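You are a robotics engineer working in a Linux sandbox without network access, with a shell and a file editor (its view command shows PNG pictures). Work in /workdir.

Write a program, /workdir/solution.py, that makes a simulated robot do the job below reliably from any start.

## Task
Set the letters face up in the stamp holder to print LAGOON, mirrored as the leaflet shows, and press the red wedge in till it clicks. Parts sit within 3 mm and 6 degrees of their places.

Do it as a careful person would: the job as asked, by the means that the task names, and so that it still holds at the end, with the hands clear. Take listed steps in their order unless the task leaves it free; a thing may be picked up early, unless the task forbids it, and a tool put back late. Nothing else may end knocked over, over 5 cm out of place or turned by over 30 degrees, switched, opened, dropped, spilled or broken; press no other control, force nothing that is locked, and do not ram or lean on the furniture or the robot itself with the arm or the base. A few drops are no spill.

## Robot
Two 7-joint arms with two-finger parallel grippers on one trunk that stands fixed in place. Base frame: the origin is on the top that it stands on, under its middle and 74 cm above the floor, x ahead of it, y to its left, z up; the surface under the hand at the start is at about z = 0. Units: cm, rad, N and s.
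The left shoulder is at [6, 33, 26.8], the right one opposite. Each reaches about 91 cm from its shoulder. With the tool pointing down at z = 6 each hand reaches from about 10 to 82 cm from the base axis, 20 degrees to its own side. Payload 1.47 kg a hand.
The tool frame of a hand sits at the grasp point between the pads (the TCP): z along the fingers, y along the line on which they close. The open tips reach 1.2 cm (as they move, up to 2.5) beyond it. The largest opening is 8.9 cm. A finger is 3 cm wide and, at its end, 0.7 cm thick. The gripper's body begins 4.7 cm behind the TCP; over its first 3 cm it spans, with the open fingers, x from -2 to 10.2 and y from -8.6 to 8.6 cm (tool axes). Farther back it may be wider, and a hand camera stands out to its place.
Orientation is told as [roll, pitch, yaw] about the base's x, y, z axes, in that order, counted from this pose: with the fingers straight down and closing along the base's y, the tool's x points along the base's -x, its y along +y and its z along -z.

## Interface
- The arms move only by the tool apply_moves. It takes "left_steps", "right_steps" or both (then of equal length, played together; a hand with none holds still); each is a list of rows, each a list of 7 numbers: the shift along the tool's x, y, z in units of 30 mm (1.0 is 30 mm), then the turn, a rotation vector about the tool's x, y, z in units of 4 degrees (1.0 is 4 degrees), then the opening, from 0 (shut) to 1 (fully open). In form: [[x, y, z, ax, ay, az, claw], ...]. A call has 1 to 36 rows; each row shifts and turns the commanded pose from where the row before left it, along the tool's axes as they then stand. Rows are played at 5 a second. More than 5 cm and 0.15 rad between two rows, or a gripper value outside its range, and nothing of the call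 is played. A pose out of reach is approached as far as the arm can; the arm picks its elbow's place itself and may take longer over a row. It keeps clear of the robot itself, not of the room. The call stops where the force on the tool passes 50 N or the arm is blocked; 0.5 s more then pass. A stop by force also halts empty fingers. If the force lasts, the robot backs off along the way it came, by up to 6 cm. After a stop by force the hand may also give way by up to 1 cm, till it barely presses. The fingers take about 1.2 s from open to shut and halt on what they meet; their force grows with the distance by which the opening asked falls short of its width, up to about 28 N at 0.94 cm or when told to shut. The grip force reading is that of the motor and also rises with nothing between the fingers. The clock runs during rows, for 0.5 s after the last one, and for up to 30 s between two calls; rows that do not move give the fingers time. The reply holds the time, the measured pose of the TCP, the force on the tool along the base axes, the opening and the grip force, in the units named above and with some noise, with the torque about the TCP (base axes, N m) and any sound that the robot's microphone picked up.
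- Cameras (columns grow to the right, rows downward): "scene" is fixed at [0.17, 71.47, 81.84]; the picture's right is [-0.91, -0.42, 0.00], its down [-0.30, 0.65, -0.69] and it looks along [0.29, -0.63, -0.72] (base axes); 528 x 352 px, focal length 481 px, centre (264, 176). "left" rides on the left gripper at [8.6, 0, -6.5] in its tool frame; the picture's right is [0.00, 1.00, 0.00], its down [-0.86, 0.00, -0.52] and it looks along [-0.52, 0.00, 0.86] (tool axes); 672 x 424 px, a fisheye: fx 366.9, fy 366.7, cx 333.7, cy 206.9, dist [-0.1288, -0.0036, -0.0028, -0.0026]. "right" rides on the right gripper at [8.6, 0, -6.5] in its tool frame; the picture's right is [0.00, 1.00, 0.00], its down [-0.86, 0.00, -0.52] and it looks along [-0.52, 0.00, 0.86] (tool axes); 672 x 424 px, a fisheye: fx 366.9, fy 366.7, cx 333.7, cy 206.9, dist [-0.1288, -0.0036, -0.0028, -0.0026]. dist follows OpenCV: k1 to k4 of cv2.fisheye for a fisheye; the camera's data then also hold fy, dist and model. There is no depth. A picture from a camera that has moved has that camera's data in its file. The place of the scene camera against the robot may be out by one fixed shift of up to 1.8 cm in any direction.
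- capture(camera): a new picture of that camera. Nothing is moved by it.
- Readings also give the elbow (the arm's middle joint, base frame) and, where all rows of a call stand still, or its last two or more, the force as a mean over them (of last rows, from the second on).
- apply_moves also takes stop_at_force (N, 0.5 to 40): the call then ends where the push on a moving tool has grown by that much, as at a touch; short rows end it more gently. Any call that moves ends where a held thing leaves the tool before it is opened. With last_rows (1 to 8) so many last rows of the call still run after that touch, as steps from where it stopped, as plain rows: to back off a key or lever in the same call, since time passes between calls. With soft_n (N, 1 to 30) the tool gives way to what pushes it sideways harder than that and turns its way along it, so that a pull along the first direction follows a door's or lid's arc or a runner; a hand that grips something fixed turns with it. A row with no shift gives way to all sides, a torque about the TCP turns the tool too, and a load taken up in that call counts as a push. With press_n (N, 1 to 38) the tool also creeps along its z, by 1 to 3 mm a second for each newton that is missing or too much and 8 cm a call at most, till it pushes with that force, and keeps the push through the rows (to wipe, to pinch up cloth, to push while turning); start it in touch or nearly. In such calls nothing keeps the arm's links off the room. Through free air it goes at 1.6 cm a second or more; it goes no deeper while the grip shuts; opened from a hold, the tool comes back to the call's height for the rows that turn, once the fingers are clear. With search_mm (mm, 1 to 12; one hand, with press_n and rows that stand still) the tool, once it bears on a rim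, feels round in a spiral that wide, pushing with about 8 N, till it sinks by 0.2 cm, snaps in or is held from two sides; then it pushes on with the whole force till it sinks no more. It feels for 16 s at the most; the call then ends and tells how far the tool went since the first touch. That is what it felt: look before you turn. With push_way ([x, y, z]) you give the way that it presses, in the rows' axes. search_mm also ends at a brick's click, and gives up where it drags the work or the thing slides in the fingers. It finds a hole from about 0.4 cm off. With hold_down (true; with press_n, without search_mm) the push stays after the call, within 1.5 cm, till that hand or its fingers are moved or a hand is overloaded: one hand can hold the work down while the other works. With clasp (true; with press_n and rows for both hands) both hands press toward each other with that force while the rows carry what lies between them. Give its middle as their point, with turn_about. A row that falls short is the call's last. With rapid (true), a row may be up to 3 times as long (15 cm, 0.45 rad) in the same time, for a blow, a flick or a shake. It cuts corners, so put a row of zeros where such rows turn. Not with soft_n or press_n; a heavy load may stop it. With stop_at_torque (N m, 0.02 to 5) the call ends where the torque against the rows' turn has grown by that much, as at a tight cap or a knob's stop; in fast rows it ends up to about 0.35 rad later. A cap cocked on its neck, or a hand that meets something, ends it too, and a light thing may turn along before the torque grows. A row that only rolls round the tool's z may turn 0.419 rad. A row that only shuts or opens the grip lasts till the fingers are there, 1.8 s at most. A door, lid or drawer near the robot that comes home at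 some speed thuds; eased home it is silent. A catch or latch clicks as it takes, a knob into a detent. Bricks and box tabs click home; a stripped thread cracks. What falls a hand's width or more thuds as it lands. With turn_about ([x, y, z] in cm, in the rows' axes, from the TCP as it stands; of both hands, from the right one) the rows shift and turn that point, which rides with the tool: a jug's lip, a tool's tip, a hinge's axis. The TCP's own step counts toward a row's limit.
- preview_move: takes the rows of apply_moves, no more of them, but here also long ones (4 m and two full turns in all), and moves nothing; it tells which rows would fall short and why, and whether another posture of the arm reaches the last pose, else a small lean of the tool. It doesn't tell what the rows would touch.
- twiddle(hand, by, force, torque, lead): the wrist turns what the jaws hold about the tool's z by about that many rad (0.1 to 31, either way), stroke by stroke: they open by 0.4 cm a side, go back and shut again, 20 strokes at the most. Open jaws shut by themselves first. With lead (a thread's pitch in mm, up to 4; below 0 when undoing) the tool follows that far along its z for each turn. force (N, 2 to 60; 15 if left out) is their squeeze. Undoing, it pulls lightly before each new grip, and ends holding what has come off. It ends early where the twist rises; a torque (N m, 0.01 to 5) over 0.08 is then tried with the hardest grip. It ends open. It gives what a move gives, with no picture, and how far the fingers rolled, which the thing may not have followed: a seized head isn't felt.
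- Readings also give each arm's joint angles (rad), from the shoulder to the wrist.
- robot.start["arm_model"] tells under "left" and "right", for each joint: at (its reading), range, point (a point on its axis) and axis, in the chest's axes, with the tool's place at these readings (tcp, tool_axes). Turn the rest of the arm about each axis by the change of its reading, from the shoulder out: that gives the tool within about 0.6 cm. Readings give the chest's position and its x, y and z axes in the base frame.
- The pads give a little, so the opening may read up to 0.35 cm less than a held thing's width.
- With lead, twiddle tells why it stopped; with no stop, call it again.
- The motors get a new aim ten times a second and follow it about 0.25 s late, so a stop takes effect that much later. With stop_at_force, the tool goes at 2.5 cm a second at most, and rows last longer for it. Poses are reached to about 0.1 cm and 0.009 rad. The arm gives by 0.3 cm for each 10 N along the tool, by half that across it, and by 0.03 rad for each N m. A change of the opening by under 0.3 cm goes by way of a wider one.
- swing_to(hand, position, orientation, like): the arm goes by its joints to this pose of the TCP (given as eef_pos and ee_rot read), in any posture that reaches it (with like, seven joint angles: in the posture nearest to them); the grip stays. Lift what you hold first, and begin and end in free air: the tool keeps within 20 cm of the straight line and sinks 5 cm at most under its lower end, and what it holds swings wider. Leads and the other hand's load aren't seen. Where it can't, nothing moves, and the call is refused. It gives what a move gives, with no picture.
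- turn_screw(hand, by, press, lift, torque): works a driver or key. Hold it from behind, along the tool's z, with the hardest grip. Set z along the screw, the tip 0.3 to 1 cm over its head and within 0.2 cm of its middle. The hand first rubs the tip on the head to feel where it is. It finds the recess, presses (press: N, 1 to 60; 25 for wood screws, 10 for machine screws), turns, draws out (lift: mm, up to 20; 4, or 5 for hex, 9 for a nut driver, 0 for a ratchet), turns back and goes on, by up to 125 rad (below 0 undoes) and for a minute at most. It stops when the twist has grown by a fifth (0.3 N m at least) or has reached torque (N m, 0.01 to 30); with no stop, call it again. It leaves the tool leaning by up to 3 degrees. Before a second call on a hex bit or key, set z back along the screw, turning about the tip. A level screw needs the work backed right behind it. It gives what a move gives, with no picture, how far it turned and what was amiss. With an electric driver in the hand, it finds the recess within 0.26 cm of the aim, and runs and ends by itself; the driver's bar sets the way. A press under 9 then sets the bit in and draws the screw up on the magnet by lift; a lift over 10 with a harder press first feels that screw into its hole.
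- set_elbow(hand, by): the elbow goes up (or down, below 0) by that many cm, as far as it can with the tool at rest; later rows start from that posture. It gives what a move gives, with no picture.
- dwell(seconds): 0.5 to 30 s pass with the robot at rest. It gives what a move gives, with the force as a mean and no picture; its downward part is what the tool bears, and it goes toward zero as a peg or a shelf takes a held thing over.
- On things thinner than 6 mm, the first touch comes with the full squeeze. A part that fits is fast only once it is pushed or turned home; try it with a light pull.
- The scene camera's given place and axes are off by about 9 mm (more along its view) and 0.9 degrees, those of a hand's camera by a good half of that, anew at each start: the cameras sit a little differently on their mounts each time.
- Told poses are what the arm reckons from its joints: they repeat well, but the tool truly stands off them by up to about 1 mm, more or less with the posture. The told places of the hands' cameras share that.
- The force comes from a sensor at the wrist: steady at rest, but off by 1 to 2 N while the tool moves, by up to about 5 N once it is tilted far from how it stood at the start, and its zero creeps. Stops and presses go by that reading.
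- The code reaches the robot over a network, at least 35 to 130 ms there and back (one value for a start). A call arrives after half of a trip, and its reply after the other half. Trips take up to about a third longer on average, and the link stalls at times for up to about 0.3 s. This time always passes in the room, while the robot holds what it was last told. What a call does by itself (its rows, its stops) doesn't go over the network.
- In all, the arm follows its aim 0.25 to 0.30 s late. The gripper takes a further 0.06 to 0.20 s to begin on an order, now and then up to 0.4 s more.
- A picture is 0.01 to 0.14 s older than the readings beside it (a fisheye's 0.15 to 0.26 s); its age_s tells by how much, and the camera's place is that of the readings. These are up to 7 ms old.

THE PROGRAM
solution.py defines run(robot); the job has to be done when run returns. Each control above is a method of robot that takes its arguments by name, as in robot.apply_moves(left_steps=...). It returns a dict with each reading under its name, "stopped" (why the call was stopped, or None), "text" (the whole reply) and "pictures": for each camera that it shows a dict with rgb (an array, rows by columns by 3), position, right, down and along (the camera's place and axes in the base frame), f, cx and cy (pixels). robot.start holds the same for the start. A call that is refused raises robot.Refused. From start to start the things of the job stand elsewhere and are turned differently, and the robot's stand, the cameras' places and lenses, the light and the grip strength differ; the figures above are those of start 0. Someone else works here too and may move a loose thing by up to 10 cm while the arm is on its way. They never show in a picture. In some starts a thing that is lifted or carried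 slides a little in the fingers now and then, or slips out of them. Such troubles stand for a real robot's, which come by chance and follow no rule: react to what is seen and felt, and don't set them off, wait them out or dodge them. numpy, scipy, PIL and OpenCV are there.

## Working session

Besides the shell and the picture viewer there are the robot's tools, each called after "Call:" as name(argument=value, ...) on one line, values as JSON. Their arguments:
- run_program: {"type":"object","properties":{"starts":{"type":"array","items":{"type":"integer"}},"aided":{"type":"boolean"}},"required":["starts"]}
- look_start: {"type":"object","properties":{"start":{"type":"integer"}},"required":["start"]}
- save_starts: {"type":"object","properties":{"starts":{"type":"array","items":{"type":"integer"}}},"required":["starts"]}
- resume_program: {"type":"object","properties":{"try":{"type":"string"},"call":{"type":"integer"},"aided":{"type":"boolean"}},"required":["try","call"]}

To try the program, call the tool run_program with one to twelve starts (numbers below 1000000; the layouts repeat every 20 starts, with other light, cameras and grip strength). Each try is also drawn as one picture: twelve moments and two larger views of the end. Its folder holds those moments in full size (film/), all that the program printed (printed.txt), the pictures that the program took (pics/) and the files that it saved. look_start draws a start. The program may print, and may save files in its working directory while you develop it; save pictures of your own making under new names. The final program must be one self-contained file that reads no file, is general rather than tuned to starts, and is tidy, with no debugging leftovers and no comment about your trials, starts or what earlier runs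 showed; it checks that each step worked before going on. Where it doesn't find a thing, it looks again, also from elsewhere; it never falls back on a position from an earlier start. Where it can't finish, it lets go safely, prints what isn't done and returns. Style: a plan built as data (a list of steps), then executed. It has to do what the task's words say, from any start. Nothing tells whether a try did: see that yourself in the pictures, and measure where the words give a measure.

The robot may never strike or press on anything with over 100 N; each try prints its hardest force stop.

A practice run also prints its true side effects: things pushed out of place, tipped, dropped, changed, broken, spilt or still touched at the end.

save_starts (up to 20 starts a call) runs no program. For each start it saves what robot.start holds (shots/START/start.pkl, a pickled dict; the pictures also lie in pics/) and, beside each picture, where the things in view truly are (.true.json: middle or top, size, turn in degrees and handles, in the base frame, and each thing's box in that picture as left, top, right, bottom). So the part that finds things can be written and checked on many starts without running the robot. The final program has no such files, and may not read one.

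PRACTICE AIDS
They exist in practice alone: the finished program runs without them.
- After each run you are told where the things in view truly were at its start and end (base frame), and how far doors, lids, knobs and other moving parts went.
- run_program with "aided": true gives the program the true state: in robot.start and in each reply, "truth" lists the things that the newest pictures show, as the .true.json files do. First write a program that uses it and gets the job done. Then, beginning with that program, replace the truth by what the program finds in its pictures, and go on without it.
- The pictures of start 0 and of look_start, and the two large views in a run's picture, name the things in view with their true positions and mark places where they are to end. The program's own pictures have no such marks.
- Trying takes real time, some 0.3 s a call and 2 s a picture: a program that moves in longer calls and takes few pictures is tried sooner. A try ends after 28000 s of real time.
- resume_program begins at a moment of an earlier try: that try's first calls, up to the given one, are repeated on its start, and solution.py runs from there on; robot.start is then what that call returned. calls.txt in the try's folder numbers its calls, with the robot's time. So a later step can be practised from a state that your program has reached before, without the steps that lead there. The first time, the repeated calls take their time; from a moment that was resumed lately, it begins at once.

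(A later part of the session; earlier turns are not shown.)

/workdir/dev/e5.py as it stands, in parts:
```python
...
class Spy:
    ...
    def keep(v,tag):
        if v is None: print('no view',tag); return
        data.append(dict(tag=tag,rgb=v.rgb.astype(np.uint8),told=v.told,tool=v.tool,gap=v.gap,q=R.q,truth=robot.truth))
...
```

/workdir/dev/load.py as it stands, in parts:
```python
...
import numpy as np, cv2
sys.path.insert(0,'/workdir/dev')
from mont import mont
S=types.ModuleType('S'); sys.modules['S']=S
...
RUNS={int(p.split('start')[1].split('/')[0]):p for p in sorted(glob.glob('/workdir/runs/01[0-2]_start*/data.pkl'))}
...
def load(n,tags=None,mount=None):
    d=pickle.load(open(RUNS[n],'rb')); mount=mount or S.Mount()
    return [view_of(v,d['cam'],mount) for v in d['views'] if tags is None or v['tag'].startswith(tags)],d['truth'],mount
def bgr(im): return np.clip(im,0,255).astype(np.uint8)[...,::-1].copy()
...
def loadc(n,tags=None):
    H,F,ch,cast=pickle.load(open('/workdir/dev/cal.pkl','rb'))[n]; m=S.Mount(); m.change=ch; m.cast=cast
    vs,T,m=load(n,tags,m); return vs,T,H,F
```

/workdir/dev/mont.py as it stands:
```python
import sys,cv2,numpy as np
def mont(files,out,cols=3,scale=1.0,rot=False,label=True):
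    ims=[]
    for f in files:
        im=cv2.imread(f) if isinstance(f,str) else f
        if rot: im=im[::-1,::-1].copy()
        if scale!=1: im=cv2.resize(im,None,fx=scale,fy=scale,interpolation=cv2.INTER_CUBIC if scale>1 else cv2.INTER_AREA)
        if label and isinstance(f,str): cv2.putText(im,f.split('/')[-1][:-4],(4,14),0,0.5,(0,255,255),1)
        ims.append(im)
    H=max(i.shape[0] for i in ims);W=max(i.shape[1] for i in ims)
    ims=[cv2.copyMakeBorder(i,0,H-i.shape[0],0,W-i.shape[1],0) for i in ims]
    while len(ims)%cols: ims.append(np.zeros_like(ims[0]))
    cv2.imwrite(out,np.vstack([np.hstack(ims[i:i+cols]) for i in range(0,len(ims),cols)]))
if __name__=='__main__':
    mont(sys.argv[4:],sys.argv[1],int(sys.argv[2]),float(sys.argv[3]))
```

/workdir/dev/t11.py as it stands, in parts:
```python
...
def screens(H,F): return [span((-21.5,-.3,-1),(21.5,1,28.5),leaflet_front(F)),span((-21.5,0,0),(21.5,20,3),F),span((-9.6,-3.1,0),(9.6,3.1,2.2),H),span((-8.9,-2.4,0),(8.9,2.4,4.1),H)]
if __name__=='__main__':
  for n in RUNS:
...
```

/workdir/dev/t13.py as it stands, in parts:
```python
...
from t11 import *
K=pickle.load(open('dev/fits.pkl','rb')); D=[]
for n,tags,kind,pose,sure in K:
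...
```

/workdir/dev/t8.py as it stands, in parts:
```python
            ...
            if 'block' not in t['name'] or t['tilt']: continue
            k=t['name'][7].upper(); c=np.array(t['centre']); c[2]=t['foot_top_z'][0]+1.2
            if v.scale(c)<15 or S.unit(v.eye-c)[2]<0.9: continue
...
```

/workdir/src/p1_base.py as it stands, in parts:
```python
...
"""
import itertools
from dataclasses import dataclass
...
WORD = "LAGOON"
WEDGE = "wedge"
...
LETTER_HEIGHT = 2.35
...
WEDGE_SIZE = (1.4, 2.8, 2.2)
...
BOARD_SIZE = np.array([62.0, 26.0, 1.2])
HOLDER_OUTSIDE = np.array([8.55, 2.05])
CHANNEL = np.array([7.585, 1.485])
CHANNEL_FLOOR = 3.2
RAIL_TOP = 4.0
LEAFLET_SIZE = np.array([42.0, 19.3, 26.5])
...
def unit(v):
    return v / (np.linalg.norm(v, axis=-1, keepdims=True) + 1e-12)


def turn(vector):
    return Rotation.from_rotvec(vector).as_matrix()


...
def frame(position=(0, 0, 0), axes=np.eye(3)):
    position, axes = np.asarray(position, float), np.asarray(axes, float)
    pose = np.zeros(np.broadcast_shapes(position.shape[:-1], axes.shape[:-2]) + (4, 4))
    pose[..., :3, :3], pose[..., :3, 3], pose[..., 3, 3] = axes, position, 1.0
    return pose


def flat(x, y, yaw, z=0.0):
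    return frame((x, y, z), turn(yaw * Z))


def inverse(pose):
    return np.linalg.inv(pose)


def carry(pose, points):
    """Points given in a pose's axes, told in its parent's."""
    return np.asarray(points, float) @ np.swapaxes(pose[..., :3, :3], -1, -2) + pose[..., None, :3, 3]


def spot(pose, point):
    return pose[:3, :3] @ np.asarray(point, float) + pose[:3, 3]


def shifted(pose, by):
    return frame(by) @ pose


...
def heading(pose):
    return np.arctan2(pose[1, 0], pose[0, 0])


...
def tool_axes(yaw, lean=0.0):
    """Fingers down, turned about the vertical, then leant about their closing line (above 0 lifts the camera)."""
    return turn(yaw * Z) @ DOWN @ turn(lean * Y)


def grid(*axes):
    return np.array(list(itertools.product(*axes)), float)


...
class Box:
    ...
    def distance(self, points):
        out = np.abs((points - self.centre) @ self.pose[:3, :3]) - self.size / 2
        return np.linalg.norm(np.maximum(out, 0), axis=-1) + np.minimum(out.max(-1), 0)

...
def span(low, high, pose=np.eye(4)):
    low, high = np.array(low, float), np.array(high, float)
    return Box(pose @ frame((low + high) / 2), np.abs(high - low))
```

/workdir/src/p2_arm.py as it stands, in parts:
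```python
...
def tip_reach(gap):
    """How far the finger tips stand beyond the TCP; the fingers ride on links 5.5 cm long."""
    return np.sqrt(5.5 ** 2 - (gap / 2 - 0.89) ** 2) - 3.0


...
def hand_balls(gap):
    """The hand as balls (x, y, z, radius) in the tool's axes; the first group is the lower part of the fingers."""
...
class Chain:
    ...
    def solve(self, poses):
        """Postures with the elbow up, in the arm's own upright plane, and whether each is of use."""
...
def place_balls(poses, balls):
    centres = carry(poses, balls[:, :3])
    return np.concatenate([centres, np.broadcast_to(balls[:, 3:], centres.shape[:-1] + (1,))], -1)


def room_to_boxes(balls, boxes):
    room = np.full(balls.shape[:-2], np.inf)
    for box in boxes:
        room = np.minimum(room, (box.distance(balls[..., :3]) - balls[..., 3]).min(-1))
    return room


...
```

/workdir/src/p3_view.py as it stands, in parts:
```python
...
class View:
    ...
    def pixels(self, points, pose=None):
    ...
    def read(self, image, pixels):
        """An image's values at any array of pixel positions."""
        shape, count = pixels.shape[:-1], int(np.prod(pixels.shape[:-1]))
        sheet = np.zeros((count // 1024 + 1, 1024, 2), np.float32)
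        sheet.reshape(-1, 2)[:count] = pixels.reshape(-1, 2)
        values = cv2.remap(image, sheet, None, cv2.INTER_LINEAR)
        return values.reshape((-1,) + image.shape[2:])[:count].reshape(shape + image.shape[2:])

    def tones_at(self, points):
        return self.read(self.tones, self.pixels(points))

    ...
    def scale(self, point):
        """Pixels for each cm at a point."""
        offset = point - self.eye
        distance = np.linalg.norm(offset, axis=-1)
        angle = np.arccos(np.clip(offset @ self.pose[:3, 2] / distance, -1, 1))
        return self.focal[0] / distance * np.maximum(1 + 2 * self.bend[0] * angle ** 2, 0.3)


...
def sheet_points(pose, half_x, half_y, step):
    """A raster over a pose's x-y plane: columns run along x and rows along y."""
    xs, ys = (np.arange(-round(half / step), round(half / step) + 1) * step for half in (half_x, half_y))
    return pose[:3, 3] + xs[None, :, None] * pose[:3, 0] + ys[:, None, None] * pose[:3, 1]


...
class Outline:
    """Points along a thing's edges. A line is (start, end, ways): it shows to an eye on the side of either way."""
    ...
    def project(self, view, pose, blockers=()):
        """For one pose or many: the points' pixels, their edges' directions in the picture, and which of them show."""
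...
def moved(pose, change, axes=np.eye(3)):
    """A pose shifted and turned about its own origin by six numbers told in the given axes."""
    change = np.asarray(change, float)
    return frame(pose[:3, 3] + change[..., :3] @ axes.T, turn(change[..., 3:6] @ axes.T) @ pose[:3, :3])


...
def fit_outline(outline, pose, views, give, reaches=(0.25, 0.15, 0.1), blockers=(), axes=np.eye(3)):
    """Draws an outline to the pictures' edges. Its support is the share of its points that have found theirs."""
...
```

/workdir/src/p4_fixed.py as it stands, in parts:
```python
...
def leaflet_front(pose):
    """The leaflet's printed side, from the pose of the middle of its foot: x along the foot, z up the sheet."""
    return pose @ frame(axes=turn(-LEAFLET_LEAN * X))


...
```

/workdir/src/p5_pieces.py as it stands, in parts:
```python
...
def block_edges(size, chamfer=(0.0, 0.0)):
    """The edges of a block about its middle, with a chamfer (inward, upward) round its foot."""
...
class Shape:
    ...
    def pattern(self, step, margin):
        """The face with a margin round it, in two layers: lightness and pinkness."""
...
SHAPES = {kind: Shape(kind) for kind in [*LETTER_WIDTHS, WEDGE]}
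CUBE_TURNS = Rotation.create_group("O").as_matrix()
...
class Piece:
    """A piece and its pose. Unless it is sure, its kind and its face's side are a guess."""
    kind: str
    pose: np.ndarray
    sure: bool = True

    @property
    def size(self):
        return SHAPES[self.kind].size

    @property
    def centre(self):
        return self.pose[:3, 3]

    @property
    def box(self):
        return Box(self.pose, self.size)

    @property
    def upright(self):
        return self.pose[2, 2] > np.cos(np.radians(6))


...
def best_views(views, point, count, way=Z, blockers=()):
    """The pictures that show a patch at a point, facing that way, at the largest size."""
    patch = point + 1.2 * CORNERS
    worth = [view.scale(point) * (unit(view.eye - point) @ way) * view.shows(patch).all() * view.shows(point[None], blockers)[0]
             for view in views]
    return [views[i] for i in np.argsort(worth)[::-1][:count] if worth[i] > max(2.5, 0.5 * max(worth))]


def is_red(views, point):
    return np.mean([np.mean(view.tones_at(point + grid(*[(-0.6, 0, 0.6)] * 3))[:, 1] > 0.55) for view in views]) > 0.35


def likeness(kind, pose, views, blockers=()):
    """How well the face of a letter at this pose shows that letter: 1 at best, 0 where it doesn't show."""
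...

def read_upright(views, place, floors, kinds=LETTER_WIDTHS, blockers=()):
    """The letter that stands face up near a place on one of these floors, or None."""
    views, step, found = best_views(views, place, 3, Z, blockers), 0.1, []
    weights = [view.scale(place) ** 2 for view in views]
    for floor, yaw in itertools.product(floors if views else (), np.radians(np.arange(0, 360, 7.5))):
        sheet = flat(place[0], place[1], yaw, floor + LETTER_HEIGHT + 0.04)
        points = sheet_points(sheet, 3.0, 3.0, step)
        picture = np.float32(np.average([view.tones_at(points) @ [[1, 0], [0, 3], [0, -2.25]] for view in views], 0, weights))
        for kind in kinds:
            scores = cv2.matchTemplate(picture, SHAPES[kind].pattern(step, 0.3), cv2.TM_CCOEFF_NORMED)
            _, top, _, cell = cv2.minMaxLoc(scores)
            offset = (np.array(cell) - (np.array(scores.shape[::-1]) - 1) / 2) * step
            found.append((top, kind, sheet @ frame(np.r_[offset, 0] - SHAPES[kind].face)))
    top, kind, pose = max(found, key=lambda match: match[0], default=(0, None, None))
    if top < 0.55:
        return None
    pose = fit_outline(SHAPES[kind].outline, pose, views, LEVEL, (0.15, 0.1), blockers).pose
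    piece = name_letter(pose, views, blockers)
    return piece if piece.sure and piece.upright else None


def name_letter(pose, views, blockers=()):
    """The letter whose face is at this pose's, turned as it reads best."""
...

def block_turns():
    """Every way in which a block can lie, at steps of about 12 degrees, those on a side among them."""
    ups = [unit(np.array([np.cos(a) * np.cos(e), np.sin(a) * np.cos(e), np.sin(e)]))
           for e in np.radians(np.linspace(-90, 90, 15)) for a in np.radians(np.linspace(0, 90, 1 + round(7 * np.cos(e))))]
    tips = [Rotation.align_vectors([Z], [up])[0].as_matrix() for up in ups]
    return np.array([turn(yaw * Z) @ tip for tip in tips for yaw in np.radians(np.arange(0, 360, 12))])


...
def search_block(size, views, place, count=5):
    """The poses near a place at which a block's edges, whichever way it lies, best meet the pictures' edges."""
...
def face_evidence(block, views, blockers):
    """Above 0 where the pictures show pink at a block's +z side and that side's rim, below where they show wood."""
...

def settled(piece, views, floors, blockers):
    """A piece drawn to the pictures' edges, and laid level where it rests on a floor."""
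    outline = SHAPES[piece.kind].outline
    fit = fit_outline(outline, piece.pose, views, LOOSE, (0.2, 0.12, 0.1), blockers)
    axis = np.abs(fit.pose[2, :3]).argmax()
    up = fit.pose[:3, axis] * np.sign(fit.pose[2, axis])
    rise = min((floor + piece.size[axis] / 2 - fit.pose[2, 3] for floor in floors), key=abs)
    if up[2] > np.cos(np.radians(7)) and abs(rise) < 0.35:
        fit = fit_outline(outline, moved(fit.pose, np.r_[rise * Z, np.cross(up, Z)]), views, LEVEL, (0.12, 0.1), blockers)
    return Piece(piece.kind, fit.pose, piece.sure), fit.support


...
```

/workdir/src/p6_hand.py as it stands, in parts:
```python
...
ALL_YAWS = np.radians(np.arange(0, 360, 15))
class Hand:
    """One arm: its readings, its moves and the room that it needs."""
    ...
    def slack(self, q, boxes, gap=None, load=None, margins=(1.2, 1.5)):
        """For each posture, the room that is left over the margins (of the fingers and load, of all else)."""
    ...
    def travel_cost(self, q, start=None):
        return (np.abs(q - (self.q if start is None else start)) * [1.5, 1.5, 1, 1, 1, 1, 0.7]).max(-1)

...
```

```bash
cd /workdir; python3 - <<'E'
p='src/p5_pieces.py'; s=open(p).read()
a=s.index('def read_upright'); b=s.index('def block_turns')
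s=s[:a]+'''def name_letter(poses, views, blockers):
    """The letter that reads best at any of these poses."""
    score, kind, index = max((likeness(kind, pose, views, blockers), kind, index)
                             for kind in LETTER_WIDTHS for index, pose in enumerate(poses))
    return Piece(kind, poses[index], score > 0.62)


def read_upright(views, place, bench, reach=1.3):
    """The letter that stands face up near a place, or None."""
    blockers, step, found = bench.blockers(place), 0.1, []
    views = best_views(views, place, 3, Z, blockers)
    weights = [view.scale(place) ** 2 for view in views]
    for floor, yaw in itertools.product(bench.floors(place, reach + 0.5) if views else (), np.radians(np.arange(0, 360, 7.5))):
        sheet = flat(place[0], place[1], yaw, floor + LETTER_HEIGHT + 0.04)
        points = sheet_points(sheet, 1.7 + reach, 1.7 + reach, step)
        picture = np.average([view.tones_at(points) @ [[1, 0], [0, 3], [0, -2.25]] for view in views], 0, weights)
        for kind in LETTER_WIDTHS:
            scores = cv2.matchTemplate(np.float32(picture), SHAPES[kind].pattern(step, 0.3), cv2.TM_CCOEFF_NORMED)
            _, top, _, cell = cv2.minMaxLoc(scores)
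            offset = (np.array(cell) - (np.array(scores.shape[::-1]) - 1) / 2) * step
            pose = sheet @ frame(np.r_[offset, 0] - SHAPES[kind].face)
            if top > 0.55 and floor in bench.floors(pose[:3, 3], 0.5):
                found.append((top, kind, pose))
    if not found:
        return None
    _, kind, pose = max(found, key=lambda match: match[0])
    pose = fit_outline(SHAPES[kind].outline, pose, views, LEVEL, (0.15, 0.1), blockers).pose
    piece = name_letter([pose @ frame(axes=turn(quarter * np.pi / 2 * Z)) for quarter in range(4)], views, blockers)
    return piece if piece.sure else None


'''+s[b:]
a=s.index('def settled')
s=s[:a]+'''def settled(piece, views, bench):
    """A piece drawn to the pictures' edges and laid level where it rests on a floor, with the fit's support."""
    outline, blockers = SHAPES[piece.kind].outline, bench.blockers(piece.centre)
    fit = fit_outline(outline, piece.pose, views, LOOSE, (0.2, 0.12, 0.1), blockers)
    axis = np.abs(fit.pose[2, :3]).argmax()
    up = fit.pose[:3, axis] * np.sign(fit.pose[2, axis])
    rise = min((floor + piece.size[axis] / 2 - fit.pose[2, 3] for floor in bench.floors(piece.centre, 0.5)), key=abs)
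    if up[2] > np.cos(np.radians(7)) and abs(rise) < 0.35:
        fit = fit_outline(outline, moved(fit.pose, np.r_[rise * Z, np.cross(up, Z)]), views, LEVEL, (0.12, 0.1), blockers)
    return Piece(piece.kind, fit.pose, piece.sure), fit.support


def read_block(views, places, kinds, bench):
    """The piece of one of these kinds near any of these places, however it lies; None where there is none."""
    fits = []
    for place, size in itertools.product(places, {tuple(SHAPES[kind].size) for kind in kinds}):
        outline, blockers = Outline(block_edges(size), step=0.25), bench.blockers(place)
        fits += [(fit_outline(outline, pose, views, LOOSE, (0.3, 0.2, 0.1), blockers), size)
                 for pose in search_block(size, views, place) if bench.is_vacant(pose[:3, 3])]
    if not fits:
        return None
    fit, size = max(fits, key=lambda pair: pair[0].support)
    blocks = [Box(fit.pose @ frame(axes=axes), np.abs(axes.T @ size)) for axes in CUBE_TURNS]
    if size == WEDGE_SIZE:
        options = [Piece(WEDGE, block.pose) for block in blocks if np.allclose(block.size, size)]
    else:
        blockers = bench.blockers(fit.pose[:3, 3])
        poses = [block.pose @ frame((block.size[2] - LETTER_HEIGHT) / 2 * Z) for block in blocks]
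        options = [name_letter(poses, views, blockers)]
        if not options[0].sure:
            pose = poses[np.argmax([face_evidence(block, views, blockers) for block in blocks])]
            options = [Piece(kind, pose @ frame(axes=turn(angle * Z)), False) for kind in kinds for angle in (0, np.pi / 2)]
    piece, support = max((settled(option, views, bench) for option in options), key=lambda pair: pair[1])
    return piece if support > 0.4 else None
'''
open(p,'w').write(s)
E
git init -q . 2>/dev/null; mv src/p6_hand.py src/p7_hand.py
cat > src/p6_bench.py <<'E'


# ------------------------------------------------------------------ what is known of the table

ORDER = [*WORD, WEDGE]
TABLE = span((-100, -200, -10), (200, 200, 0))


def slot_pose(slot):
    """Where a piece belongs, in the holder's axes: the letters close up to the teal stop, the wedge amid the rest."""
    size = SHAPES[ORDER[slot]].size
    start = CHANNEL[0] - sum(LETTER_WIDTHS[letter] for letter in WORD[:slot])
    middle = (start - CHANNEL[0]) / 2 if ORDER[slot] == WEDGE else start - size[0] / 2
    return frame((middle, 0, CHANNEL_FLOOR + size[2] / 2))


class Bench:
    """The holder and the leaflet, the pieces that are set and loose, and places with something not yet read."""

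    def __init__(self):
        self.holder = None
        self.leaflet = None
        self.line, self.loose, self.unread = [], [], []

    def leaflet_boxes(self):
        """Until the leaflet has been seen, all that lies beyond the board counts as leaflet."""
        half, foot = LEAFLET_SIZE[0] / 2 + 0.3, self.leaflet
        if foot is None:
            half, foot = 40, self.holder @ frame(BOARD_SIZE[1] / 2 * Y)
        return [span((-half, -0.2, -1), (half, 19, 28.5), leaflet_front(foot)), span((-half, 0, 0), (half, 20, 3), foot)]

    def holder_boxes(self):
        """The cleats with the holder's foot, and its walls."""
        walls = [span(side * np.r_[CHANNEL * along - HOLDER_OUTSIDE * (1 - along), 0], np.r_[side * HOLDER_OUTSIDE, RAIL_TOP], self.holder)
                 for side in (-1, 1) for along in np.eye(2)]
        return [span((-9.5, -3.0, 0), (9.5, 3.0, 2.2), self.holder),
                span(np.r_[-HOLDER_OUTSIDE, 0], np.r_[HOLDER_OUTSIDE, CHANNEL_FLOOR], self.holder), *walls]

    def obstacles(self, but=None):
        if self.holder is None:
            return [TABLE, span((20, -200, 0), (200, 200, LEAFLET_SIZE[2]))]
        return [TABLE, Box(shifted(self.holder, BOARD_SIZE[2] / 2 * Z), BOARD_SIZE), *self.holder_boxes(),
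                *self.leaflet_boxes(), *(piece.box for piece in self.line + self.loose if piece is not but),
                *(Box(frame(place), np.array([4.0, 4.0, 4.2])) for place in self.unread)]

    def blockers(self, place):
        """What may hide a piece at a place."""
        board = Box(shifted(self.holder, BOARD_SIZE[2] / 2 * Z), BOARD_SIZE - 0.1)
        near = [box for box in self.holder_boxes() if box.distance(place) < 5]
        near += [piece.box for piece in self.line + self.loose if 1.3 < np.linalg.norm(piece.centre - place) < 7]
        return [board, self.leaflet_boxes()[0], *near]

    def floors(self, point, reach):
        """The heights of the level surfaces within reach of a point."""
        x, y, _ = np.abs(spot(inverse(self.holder), point))
        off_board, off_channel = (max(x - half[0], y - half[1]) for half in (BOARD_SIZE / 2, CHANNEL))
        levels = [(0.0, off_board > -reach), (BOARD_SIZE[2], off_board < reach and off_channel > -reach),
                  (CHANNEL_FLOOR, off_channel < reach - 1.0)]
        return [level for level, is_near in levels if is_near] or [CHANNEL_FLOOR]

    def is_vacant(self, point):
        """Whether a further piece could have its middle at a point."""
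        solids = [TABLE, *self.holder_boxes(), *(piece.box for piece in self.line + self.loose)]
        return all(box.distance(point) > 0.3 for box in solids)

    def is_on_holder(self, piece):
        return bool((np.abs(spot(inverse(self.holder), piece.centre)[:2]) < HOLDER_OUTSIDE + 0.8).all())

    def missing(self):
        """The kinds that the job needs more of than are known."""
        return list((Counter(ORDER) - Counter(piece.kind for piece in self.line + self.loose)).elements())

    def free_spots(self, but=None):
        """Points on the board with room all round, to put a piece down at."""
        spots = carry(self.holder, grid(np.arange(-28, 29, 2), np.arange(-10, 11, 2), [BOARD_SIZE[2]]))
        others = [*self.holder_boxes(), *(piece.box for piece in self.loose if piece is not but),
                  *(Box(frame(place), np.full(3, 3.0)) for place in self.unread)]
        return spots[np.min([box.distance(spots) for box in others], 0) > 4.4]
E
sed -i 's/^import itertools$/import itertools\nfrom collections import Counter/' src/p1_base.py
cat > dev/t12.py <<'E'
import sys; sys.path.insert(0,'/workdir/dev')
from load import *
from S import *
def overlay(v,pc,label=''):
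    p=v.pixels(pc.centre); im=cv2.resize(cv2.getRectSubPix(bgr(v.rgb),(110,110),tuple(map(float,p))),None,fx=3,fy=3,interpolation=cv2.INTER_CUBIC)
    px,al,sh=SHAPES[pc.kind].outline.project(v,pc.pose)
    for q in px[sh]: cv2.circle(im,tuple(np.int32((q-p+55)*3)),1,(255,255,0),-1)
    cv2.putText(im,label,(4,16),0,.5,(0,255,255),1); return im
if __name__=='__main__':
  ims=[]; keep=[]; rng=np.random.default_rng(0); sup=[]
  _s=S.settled
  def st(*a):
      r=_s(*a); sup.append(round(r[1],2)); return r
  S.settled=st
  for n in RUNS:
    vs,T,H,F=loadc(n,('top','side')); groups={}; B=Bench(); B.holder=H; B.leaflet=F
    for v in vs: groups.setdefault(v.tag.split(' ',1)[1],[]).append(v)
    for g,L in groups.items():
        name=g.split(' ',1)[1]
        if len(L)<3 and 'wedge' not in name: continue
        ts=[min((t for t in v.truth if t['name']==name),key=lambda t:(t['tilt']==0,np.linalg.norm(v.eye-t['centre']))) for v in L]
        t=ts[-1]; L=[v for v,u in zip(L,ts) if u['centre']==t['centre']]
        p=np.array([*t['centre'][:2],1.9])+rng.uniform(-.6,.6,3)*[1,1,0]; t0=time.time(); sup.clear()
        pc=read_block(L,[p],[WEDGE] if is_red(L,p) else sorted(set(WORD)),B)
        if pc is None: print(n,name,'NONE',sup); continue
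        print(n,name,'tilt',t['tilt'],'yaw',t['yaw'],'views',len(L),'->',pc.kind,pc.sure,'tilt %.0f yaw %.0f'%(np.degrees(np.arccos(np.clip(pc.pose[2,2],-1,1))),np.degrees(heading(pc.pose))),(pc.centre-t['centre']).round(2),sup,'t%.1f'%(time.time()-t0))
        keep.append((n,[v.tag for v in L],pc.kind,pc.pose,pc.sure))
  pickle.dump(keep,open('dev/fits.pkl','wb'))
E
python3 dev/t12.py
```

```text
1 letter o block tilt 90 yaw 71.0 views 5 -> O True tilt 90 yaw -109 [0.24 0.16 0.  ] [0.68] t2.9
1 red locking wedge tilt 0 yaw -146.0 views 2 -> wedge True tilt 0 yaw 33 [0.21 0.14 0.  ] [0.62, 0.62, 0.9, 0.9] t0.3
11 letter o block tilt 90 yaw 124.0 views 5 -> O True tilt 90 yaw -172 [-0.16  0.05 -0.  ] [0.75] t2.6
11 letter n block tilt 90 yaw 78.0 views 5 -> N True tilt 90 yaw 103 [-0.2  -0.01 -0.  ] [0.71] t2.6
11 red locking wedge tilt 0 yaw 49.0 views 2 -> wedge True tilt 0 yaw -130 [-0.13 -0.09  0.  ] [0.87, 0.87, 0.62, 0.62] t0.2
13 red locking wedge tilt 90 yaw -157.0 views 5 -> wedge True tilt 90 yaw 111 [-0.14 -0.04  0.  ] [0.59, 0.59, 0.8, 0.8] t0.6
14 letter a block tilt 90 yaw 17.0 views 5 -> A True tilt 90 yaw -108 [ 0.01 -0.13 -0.05] [0.75] t2.5
14 red locking wedge tilt 0 yaw -59.0 views 2 -> wedge True tilt 0 yaw 121 [-0.01 -0.17  0.  ] [0.9, 0.9, 0.51, 0.51] t0.3
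17 red locking wedge tilt 90 yaw -1.0 views 5 -> wedge True tilt 90 yaw -72 [-0.25 -0.06  0.  ] [0.6, 0.6, 0.79, 0.79] t0.6
18 letter g block tilt 33 yaw 35.0 views 5 -> G True tilt 34 yaw 35 [-0.14 -0.02 -0.08] [0.82] t2.6
18 letter n block tilt 90 yaw 65.0 views 5 -> N True tilt 90 yaw 122 [-0.09 -0.01  0.  ] [0.73] t2.7
18 red locking wedge tilt 0 yaw -21.0 views 2 -> wedge True tilt 0 yaw -21 [-0.08  0.03  0.  ] [0.9, 0.9, 0.37, 0.37] t0.2
19 letter o block tilt 90 yaw -102.0 views 5 -> O True tilt 90 yaw 78 [ 0.15 -0.07  0.  ] [0.72] t2.7
19 red locking wedge tilt 0 yaw 89.0 views 2 -> wedge True tilt 0 yaw 89 [ 0.17 -0.11  0.  ] [0.96, 0.96, 0.45, 0.45] t0.2
3 letter o block tilt 71 yaw -90.0 views 5 -> O True tilt 72 yaw 91 [-0.23  0.13  0.13] [0.74] t2.6
3 red locking wedge tilt 0 yaw -161.0 views 2 -> wedge True tilt 0 yaw -160 [-0.04  0.05  0.  ] [0.79, 0.79, 0.59, 0.59] t0.2
5 letter l block tilt 90 yaw -96.0 views 5 -> L True tilt 90 yaw -179 [-0.09 -0.02  0.  ] [0.72] t2.6
5 red locking wedge tilt 0 yaw -2.0 views 2 -> wedge True tilt 7 yaw -2 [-0.27  0.02  0.16] [0.7, 0.7, 0.5, 0.5] t0.2
6 letter a block tilt 90 yaw -1.0 views 5 -> A True tilt 90 yaw -106 [ 0.21  0.11 -0.04] [0.72] t2.5
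6 letter o block tilt 32 yaw 76.0 views 5 -> O True tilt 32 yaw -104 [0.14 0.02 0.03] [0.8] t2.5
6 red locking wedge tilt 0 yaw 89.0 views 2 -> wedge True tilt 0 yaw -91 [0.2  0.01 0.  ] [0.93, 0.93, 0.43, 0.44] t0.2
7 letter g block tilt 90 yaw -22.0 views 5 -> G True tilt 90 yaw -22 [-0.01 -0.32  0.  ] [0.74] t2.5
7 red locking wedge tilt 90 yaw 175.0 views 5 -> wedge True tilt 90 yaw -123 [ 0.08 -0.18  0.  ] [0.6, 0.6, 0.8, 0.8] t0.6
8 letter g block tilt 90 yaw 72.0 views 5 -> G True tilt 90 yaw 71 [-0.07 -0.03  0.  ] [0.74] t2.5
8 letter o block tilt 90 yaw -80.0 views 5 -> O False tilt 90 yaw -80 [-0.18 -0.1   0.  ] [0.47, 0.45, 0.56, 0.4, 0.4, 0.4, 0.36, 0.44, 0.7, 0.45] t2.9
8 red locking wedge tilt 0 yaw -22.0 views 2 -> wedge True tilt 0 yaw -22 [-0.15 -0.03  0.  ] [0.89, 0.88, 0.37, 0.37] t0.2
```

```bash
cd /workdir; python3 - <<'E'
p='src/p5_pieces.py'; s=open(p).read()
old=s[s.index("    if up[2] > np.cos(np.radians(7))"):s.index("    return Piece(piece.kind, fit.pose, piece.sure), fit.support")]
new='''    if up[2] > np.cos(np.radians(12)) and abs(rise) < 0.45:
        level = fit_outline(outline, moved(fit.pose, np.r_[rise * Z, np.cross(up, Z)]), views, LEVEL, (0.15, 0.1), blockers)
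        if level.support > fit.support - 0.1:
            fit = level
'''
s=s.replace(old,new)
s=s.replace('''    @property
    def upright(self):
        return self.pose[2, 2] > np.cos(np.radians(6))
''','''    @property
    def level(self):
        return np.abs(self.pose[2, :3]).max() > np.cos(np.radians(3))

    @property
    def upright(self):
        return self.level and self.pose[2, 2] > 0.9

    @property
    def tips_to_go(self):
        """How many quarter turns bring its face up."""
        return round(np.arccos(np.clip(self.pose[2, 2], -1, 1)) / (np.pi / 2))
''')
open(p,'w').write(s)
E
cat > src/p8_grasp.py <<'E'


# ------------------------------------------------------------------ planning grasps

HOVER = 5.0
SPARE_GAP = 1.1
TIGHT = (0.2, 0.7)
STEEPEST_LEAN = np.radians(66)
RESTS = [(0, Z), (1, X), (1, -X), (1, Y), (1, -Y), (2, -Z)]


@dataclass(eq=False)
class Grasp:
    """The tool's pose in a piece's axes, the width between the pads, and the area in cm2 that a pad covers."""
    tool: np.ndarray
    width: float
    hold: float = 0.0


def hover_over(tools):
    """The poses from which the open fingers come down to these."""
    closing = tools[..., :3, 1]
    return frame(HOVER * unit(Z - closing * closing[..., 2:])) @ tools


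def workable(hand, tools, width, boxes, load=None):
    """For each tool pose: its hover's posture, and whether the arm can come down to it with room for open fingers."""
    tools, gap = np.reshape(tools, (-1, 4, 4)), width + SPARE_GAP
    (low, low_ok), (high, high_ok) = hand.chain.solve(tools), hand.chain.solve(hover_over(tools))
    usable = low_ok & high_ok & (np.abs(high - low).max(1) < 0.8)
    for share, opening in ((0, width), (0, gap), (0.25, gap), (0.6, gap)):
        if usable.any():
            usable[usable] = hand.slack((low + share * (high - low))[usable], boxes, opening, None, TIGHT) > 0
    if usable.any():
        usable[usable] = hand.slack(high[usable], boxes, gap, load) > -0.6
    return high, usable


def setting_grasps(kind):
    """From above across the letter's depth, the pads set off so that they stay clear of the piece before it."""
    size, grasps = SHAPES[kind].size, []
    for flip, yaw in itertools.product((0, np.pi) if kind in ("O", "N", WEDGE) else (0,), (0, np.pi)):
        place = (size[0] / 2 - 1.55, 0, 1.15 - size[2] / 2 + tip_reach(size[1]))
        grasps.append((turn(flip * Z), Grasp(frame(place, tool_axes(yaw)), size[1])))
    return grasps


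def plan_setting(hand, bench, piece):
    """The piece, turned round where that shows the same face, with a grasp by which it can be set; or None."""
    if not (piece.upright and piece.sure):
        return None
    options = [(piece.pose @ frame(axes=flip), grasp) for flip, grasp in setting_grasps(piece.kind)]
    q, usable = workable(hand, [pose @ grasp.tool for pose, grasp in options], piece.size[1], bench.obstacles(piece))
    if not usable.any():
        return None
    return options[np.where(usable, hand.travel_cost(q) - hand.slack(q, bench.leaflet_boxes()).clip(0, 3), np.inf).argmin()]


@lru_cache
def grasp_families(kind):
    """For each way of closing on a piece and of coming at it: (width, tool poses at many offsets, their holds)."""
    size, families = SHAPES[kind].size, []
    offsets = grid(np.arange(-0.9, 1, 0.3), [0], np.arange(-0.75, 0.7, 0.15))
    for closing, degrees in itertools.product((X, -X, Y, -Y, Z, -Z), range(0, 360, 15)):
        width, approach = size @ np.abs(closing), turn(np.radians(degrees) * closing) @ np.roll(closing, 1)
        axes = np.c_[np.cross(closing, approach), closing, approach]
        side = grid(*[np.linspace(-0.45, 0.45, 10) * length for length in size * (1 - np.abs(closing))]) @ axes
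        side = np.unique(side.round(4), axis=0) - offsets[:, None]
        covered = (np.abs(side[..., 0]) < 1.4) & (side[..., 2] < -0.1) & (side[..., 2] > -2.2)
        tools = frame((offsets - tip_reach(width) * Z) @ axes.T, axes)
        families.append((width, tools, covered.mean(1) * size.prod() / width))
    return families


def hand_room(tools, width, boxes):
    """The room that the hand alone has at these poses, over the tight margins."""
    rooms = [room_to_boxes(place_balls(tools, balls), boxes) - margin
             for gap in (width, width + SPARE_GAP) for balls, margin in zip(hand_balls(gap), TIGHT)]
    return np.min(rooms, 0)


def rest_pose(piece, up):
    """The piece on a floor at z = 0 with one of its own directions up."""
    return frame(piece.size @ np.abs(up) / 2 * Z, next(axes for axes in CUBE_TURNS if axes[2] @ up > 0.9))


def moving_grasps(hand, bench, piece, tips):
    """(grasp, rest pose) pairs by which a piece can be taken up and laid down with so many tips to go, best first."""
    boxes, pairs = bench.obstacles(piece), []
    near = [box for box in boxes if box.distance(piece.centre) < 16]
    for width, tools, holds in grasp_families(piece.kind):
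        if (piece.pose @ tools[0])[2, 2] > -np.cos(STEEPEST_LEAN):
            continue
        rests = [rest_pose(piece, up) for count, up in RESTS if count == tips]
        rests = [rest for rest in rests if (rest @ tools[0])[2, 2] < -np.cos(STEEPEST_LEAN) and abs((rest @ tools[0])[2, 1]) < 0.1]
        if not rests:
            continue
        room = hand_room(piece.pose @ tools, width, near)
        for rest in rests:
            both = np.minimum(room, hand_room(rest @ tools, width, [TABLE]))
            worth = np.where((both > 0) & (holds > 0.3), holds.clip(0, 2.5) + 3 * both.clip(0, 0.3), 0)
            best = worth.argmax()
            steepness = -(piece.pose @ tools[best])[2, 2] - (rest @ tools[best])[2, 2]
            if worth[best] > 0:
                pairs.append((worth[best] + 2 * steepness, Grasp(tools[best], width, holds[best]), rest))
    for _, grasp, rest in sorted(pairs, key=lambda pair: -pair[0]):
        if workable(hand, piece.pose @ grasp.tool, grasp.width, boxes)[1][0]:
            yield grasp, rest


def resting_places(hand, bench, piece, grasp, rest):
    """Poses on the board at which a piece in this grasp can be laid down, the handiest first."""
    spots, boxes = bench.free_spots(piece), bench.obstacles(piece)
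    reach = np.linalg.norm((spots - hand.chain.shoulder)[:, :2], axis=1)
    spots = spots[np.argsort(np.linalg.norm(spots - piece.centre, axis=1) + 2 * np.maximum(np.abs(reach - 42) - 10, 0))]
    for some in np.array_split(spots, max(1, len(spots) // 12)):
        poses = np.array([flat(x, y, yaw, z) @ rest for x, y, z in some for yaw in ALL_YAWS[::2]]).reshape(-1, 4, 4)
        if len(poses):
            q, usable = workable(hand, poses @ grasp.tool, grasp.width, boxes, Box(inverse(grasp.tool), piece.size))
            yield from poses[usable][np.argsort(hand.travel_cost(q[usable]))][:6]


def is_handy(hand, bench, piece, pose):
    """Whether a piece, once at this pose, could be set or else tipped on towards standing upright."""
    before, moved_piece = bench.loose, Piece(piece.kind, pose)
    bench.loose = [other for other in before if other is not piece]
    if moved_piece.tips_to_go:
        handy = next(moving_grasps(hand, bench, moved_piece, moved_piece.tips_to_go - 1), None)
    else:
        handy = plan_setting(hand, bench, moved_piece)
    bench.loose = before
    return handy is not None


def plan_moving(hand, bench, piece):
    """A grasp and a free place that bring a piece as near as one move can to being ready for setting; or None."""
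    for tips in range(min(piece.tips_to_go + 2, 3)):
        for grasp, rest in itertools.islice(moving_grasps(hand, bench, piece, tips), 4):
            for pose in itertools.islice(resting_places(hand, bench, piece, grasp, rest), 12):
                if is_handy(hand, bench, piece, pose):
                    return grasp, pose
    return None
E
cat > dev/t15.py <<'E'
import sys; sys.path.insert(0,'/workdir/dev')
from load import *
from S import *
class Rob:
    def __init__(s,n): s.start=pickle.load(open('/workdir/shots/%d/start.pkl'%n,'rb'))
def setup(n):
    vs,T,H,F=loadc(n,('over',)); B=Bench(); B.holder=H; B.leaflet=F; r=Rob(n)
    R=Hand(r,'right',B); L=Hand(r,'left',B); R.other=L; L.other=R
    L.q=L.chain.solve(frame((18,60,33),tool_axes(np.radians(-20))))[0][0]
    fits=[f for f in pickle.load(open('dev/fits.pkl','rb')) if f[0]==n]
    B.loose=[Piece(k,p,s) for _,_,k,p,s in fits]
    for t in T:
        if 'block' in t['name'] and t['tilt']==0 and not any(np.linalg.norm(p.centre-t['centre'])<1 for p in B.loose):
            B.loose.append(Piece(t['name'][7].upper(),flat(*t['centre'][:2],np.radians(t['yaw']),t['foot_top_z'][0]+1.175)))
    return B,R
def desc(T): return 'lean %.0f roll %.0f'%(np.degrees(np.arctan2(T[2,0],-T[2,2])),np.degrees(np.arcsin(T[2,1])))
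if __name__=='__main__':
  for n in (map(int,sys.argv[1:]) if sys.argv[1:] else RUNS):
    B,R=setup(n)
    for pc in list(B.loose):
        if pc.kind in 'CEM': continue
        for k in range(4):
            t0=time.time()
            if plan_setting(R,B,pc): break
            m=plan_moving(R,B,pc)
            if m is None: print(n,pc.kind,pc.centre,'NO PLAN'); break
            g,pose=m; new=Piece(pc.kind,pose)
            print(n,pc.kind,pc.centre.round(1),'tips',pc.tips_to_go,desc(pc.pose@g.tool),'hold %.1f w %.1f'%(g.hold,g.width),'->',new.centre.round(1),new.tips_to_go,desc(pose@g.tool),'t%.1f'%(time.time()-t0))
            B.loose[B.loose.index(pc)]=new; pc=new
        B.loose.remove(pc)
E
python3 dev/t12.py | grep -c True; python3 dev/t15.py
```

```text
25
1 O [15.8 22.8  1.4] tips 1 lean 0 roll 0 hold 2.8 w 2.6 -> [22.   4.3  2.6] 1 lean -0 roll 0 t0.8
1 O [22.   4.3  2.6] tips 1 lean 60 roll 0 hold 2.2 w 2.6 -> [23.9 -3.7  2.4] 0 lean -30 roll 0 t0.4
1 A [ 21.2 -21.1   2.4] tips 0 lean 15 roll 0 hold 2.7 w 2.1 -> [23.9 -7.7  2.4] 0 lean 15 roll 0 t0.8
11 O [ 37.8 -56.9   1.3] tips 1 lean -30 roll -0 hold 2.5 w 2.8 -> [ 39.6 -50.1   2.4] 0 lean 60 roll 0 t0.3
11 N [ 32.8 -56.9   1. ] tips 1 lean 60 roll -0 hold 1.1 w 2.8 -> [ 35.6 -50.1   2.4] 0 lean -30 roll 0 t0.5
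11 A [16.1 -4.7  1.2] tips 0 lean -0 roll 0 hold 2.8 w 2.1 -> [29.6 -8.1  2.4] 0 lean -0 roll 0 t0.6
11 O [ 19.  -23.1   2.4] tips 0 lean -15 roll 0 hold 2.5 w 2.8 -> [ 39.6 -30.1   2.4] 0 lean -15 roll 0 t0.8
13 wedge [ 21.8 -26.4   0.7] tips 1 lean -15 roll 0 hold 1.1 w 2.8 -> [ 26.6 -17.    1.9] 1 lean -15 roll 0 t2.3
13 wedge [ 26.6 -17.    1.9] tips 1 lean -30 roll 0 hold 0.5 w 2.8 -> [ 26.6 -15.    2.3] 0 lean 60 roll 0 t0.3
13 O [48.4  1.3  2.4] tips 0 lean -0 roll 0 hold 2.8 w 2.6 -> [44.7 -5.1  2.4] 0 lean -0 roll 0 t0.8
14 A [ 41.5 -40.2   1.1] tips 1 lean -30 roll -0 hold 2.0 w 2.8 -> [ 34.8 -31.2   2.4] 0 lean 60 roll 0 t0.3
17 wedge [10.6  5.6  0.7] tips 1 lean -15 roll 0 hold 1.1 w 2.8 -> [24.6  4.9  1.9] 1 lean -15 roll 0 t0.9
17 wedge [24.6  4.9  1.9] tips 1 lean -30 roll 0 hold 0.5 w 2.8 -> [28.6  0.9  2.3] 0 lean 60 roll 0 t0.3
17 A [37.2 -5.7  2.4] tips 0 lean -0 roll 0 hold 2.8 w 2.1 -> [34.7 -7.   2.4] 0 lean -0 roll 0 t1.0
18 G [39.9 25.1  1.9] tips 0 lean -7 roll -26 hold 2.5 w 2.8 -> [36.7 11.   2.4] 0 lean -30 roll 0 t0.7
18 N [ 21.3 -14.2   1. ] tips 1 lean -0 roll -0 hold 2.8 w 2.8 -> [28.7 -9.   2.2] 1 lean -0 roll 0 t0.9
18 N [28.7 -9.   2.2] tips 1 lean -30 roll 0 hold 1.6 w 2.8 -> [ 26.6 -14.9   2.4] 0 lean 60 roll 0 t0.2
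18 L [21.9  7.6  1.2] tips 0 lean -0 roll 0 hold 2.0 w 1.8 -> [28.7 -9.   2.4] 0 lean -0 roll 0 t0.9
19 O [ 46.7 -12.7   1.4] tips 1 lean 0 roll -0 hold 2.1 w 2.6 -> [ 42.  -20.    2.6] 1 lean -0 roll 0 t1.1
19 O [ 42.  -20.    2.6] tips 1 lean 60 roll 0 hold 2.1 w 2.6 -> [ 38.  -26.    2.4] 0 lean -30 roll 0 t0.3
19 N [ 26.1 -32.4   2.4] tips 0 lean 15 roll 0 hold 2.7 w 2.0 -> [ 38.  -38.    2.4] 0 lean 15 roll 0 t0.7
3 O [ 46.6 -15.    1.7] tips 1 lean -3 roll -0 hold 2.7 w 2.6 -> [37.6 -7.9  2.6] 1 lean 15 roll 0 t1.1
3 O [37.6 -7.9  2.6] tips 1 lean -30 roll 0 hold 2.4 w 2.6 -> [35.6 -3.9  2.4] 0 lean 60 roll 0 t0.3
3 N [ 19.8 -26.4   2.4] tips 0 lean -30 roll 0 hold 2.5 w 2.8 -> [31.6 -7.9  2.4] 0 lean -30 roll 0 t0.8
5 L [20.7 16.8  0.9] tips 1 lean -30 roll -0 hold 1.1 w 2.8 -> [36.6  8.   2.4] 0 lean 60 roll 0 t0.2
5 A [ 51.7 -39.3   1.2] tips 0 lean -0 roll 0 hold 2.6 w 2.1 -> [ 42.7 -26.    2.4] 0 lean -0 roll 0 t0.6
6 A [ 32.5 -45.6   1.1] tips 1 lean -30 roll -0 hold 2.0 w 2.8 -> [ 42.1 -39.9   2.4] 0 lean 60 roll 0 t0.3
6 O [ 17.2 -31.1   1.7] tips 0 lean -28 roll 1 hold 1.6 w 2.6 -> [ 40.  -33.9   2.6] 1 lean 30 roll 0 t1.2
6 O [ 40.  -33.9   2.6] tips 1 lean -30 roll 0 hold 1.3 w 2.6 -> [ 42.1 -37.9   2.4] 0 lean 60 roll 0 t0.3
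6 G [ 22.6 -19.1   2.4] tips 0 lean -0 roll 0 hold 2.8 w 2.4 -> [ 38.  -25.9   2.4] 0 lean -0 roll 0 t0.8
7 G [37.1 22.   1.4] tips 1 lean -0 roll 0 hold 2.6 w 2.4 -> [26.8 11.8  2.6] 1 lean 0 roll 0 t0.8
7 G [26.8 11.8  2.6] tips 1 lean 60 roll 0 hold 2.2 w 2.4 -> [36.8  7.8  2.4] 0 lean -30 roll 0 t0.3
7 wedge [ 52.4 -16.9   0.7] tips 1 lean 45 roll 0 hold 0.4 w 2.8 -> [46.8 -6.2  1.9] 1 lean 45 roll 0 t3.1
7 wedge [46.8 -6.2  1.9] tips 1 lean -30 roll 0 hold 0.5 w 2.8 -> [ 46.8 -12.2   2.3] 0 lean 60 roll 0 t0.3
7 O [ 48.2 -22.7   2.4] tips 0 lean -0 roll 0 hold 2.8 w 2.6 -> [ 44.8 -18.2   2.4] 0 lean -0 roll 0 t0.8
8 G [15.1 12.2  1.4] tips 1 lean -0 roll -0 hold 2.8 w 2.4 -> [21.7 -2.   2.6] 1 lean 0 roll 0 t0.7
8 G [21.7 -2.   2.6] tips 1 lean -30 roll 0 hold 2.4 w 2.4 -> [21.7 -2.   2.4] 0 lean 60 roll 0 t0.3
8 O [46.5 -5.1  1.4] tips 1 lean 0 roll -0 hold 2.1 w 2.6 -> [39.7 -8.1  2.6] 1 lean -0 roll 0 t1.3
8 O [39.7 -8.1  2.6] tips 1 lean -30 roll 0 hold 2.4 w 2.6 -> [41.7 -6.1  2.4] 0 lean 60 roll 0 t0.3
8 wedge [ 38.3 -45.7   1.1] tips 0 lean -0 roll -0 hold 3.1 w 1.4 -> [ 37.6 -28.1   2.3] 0 lean -0 roll 0 t0.6
```

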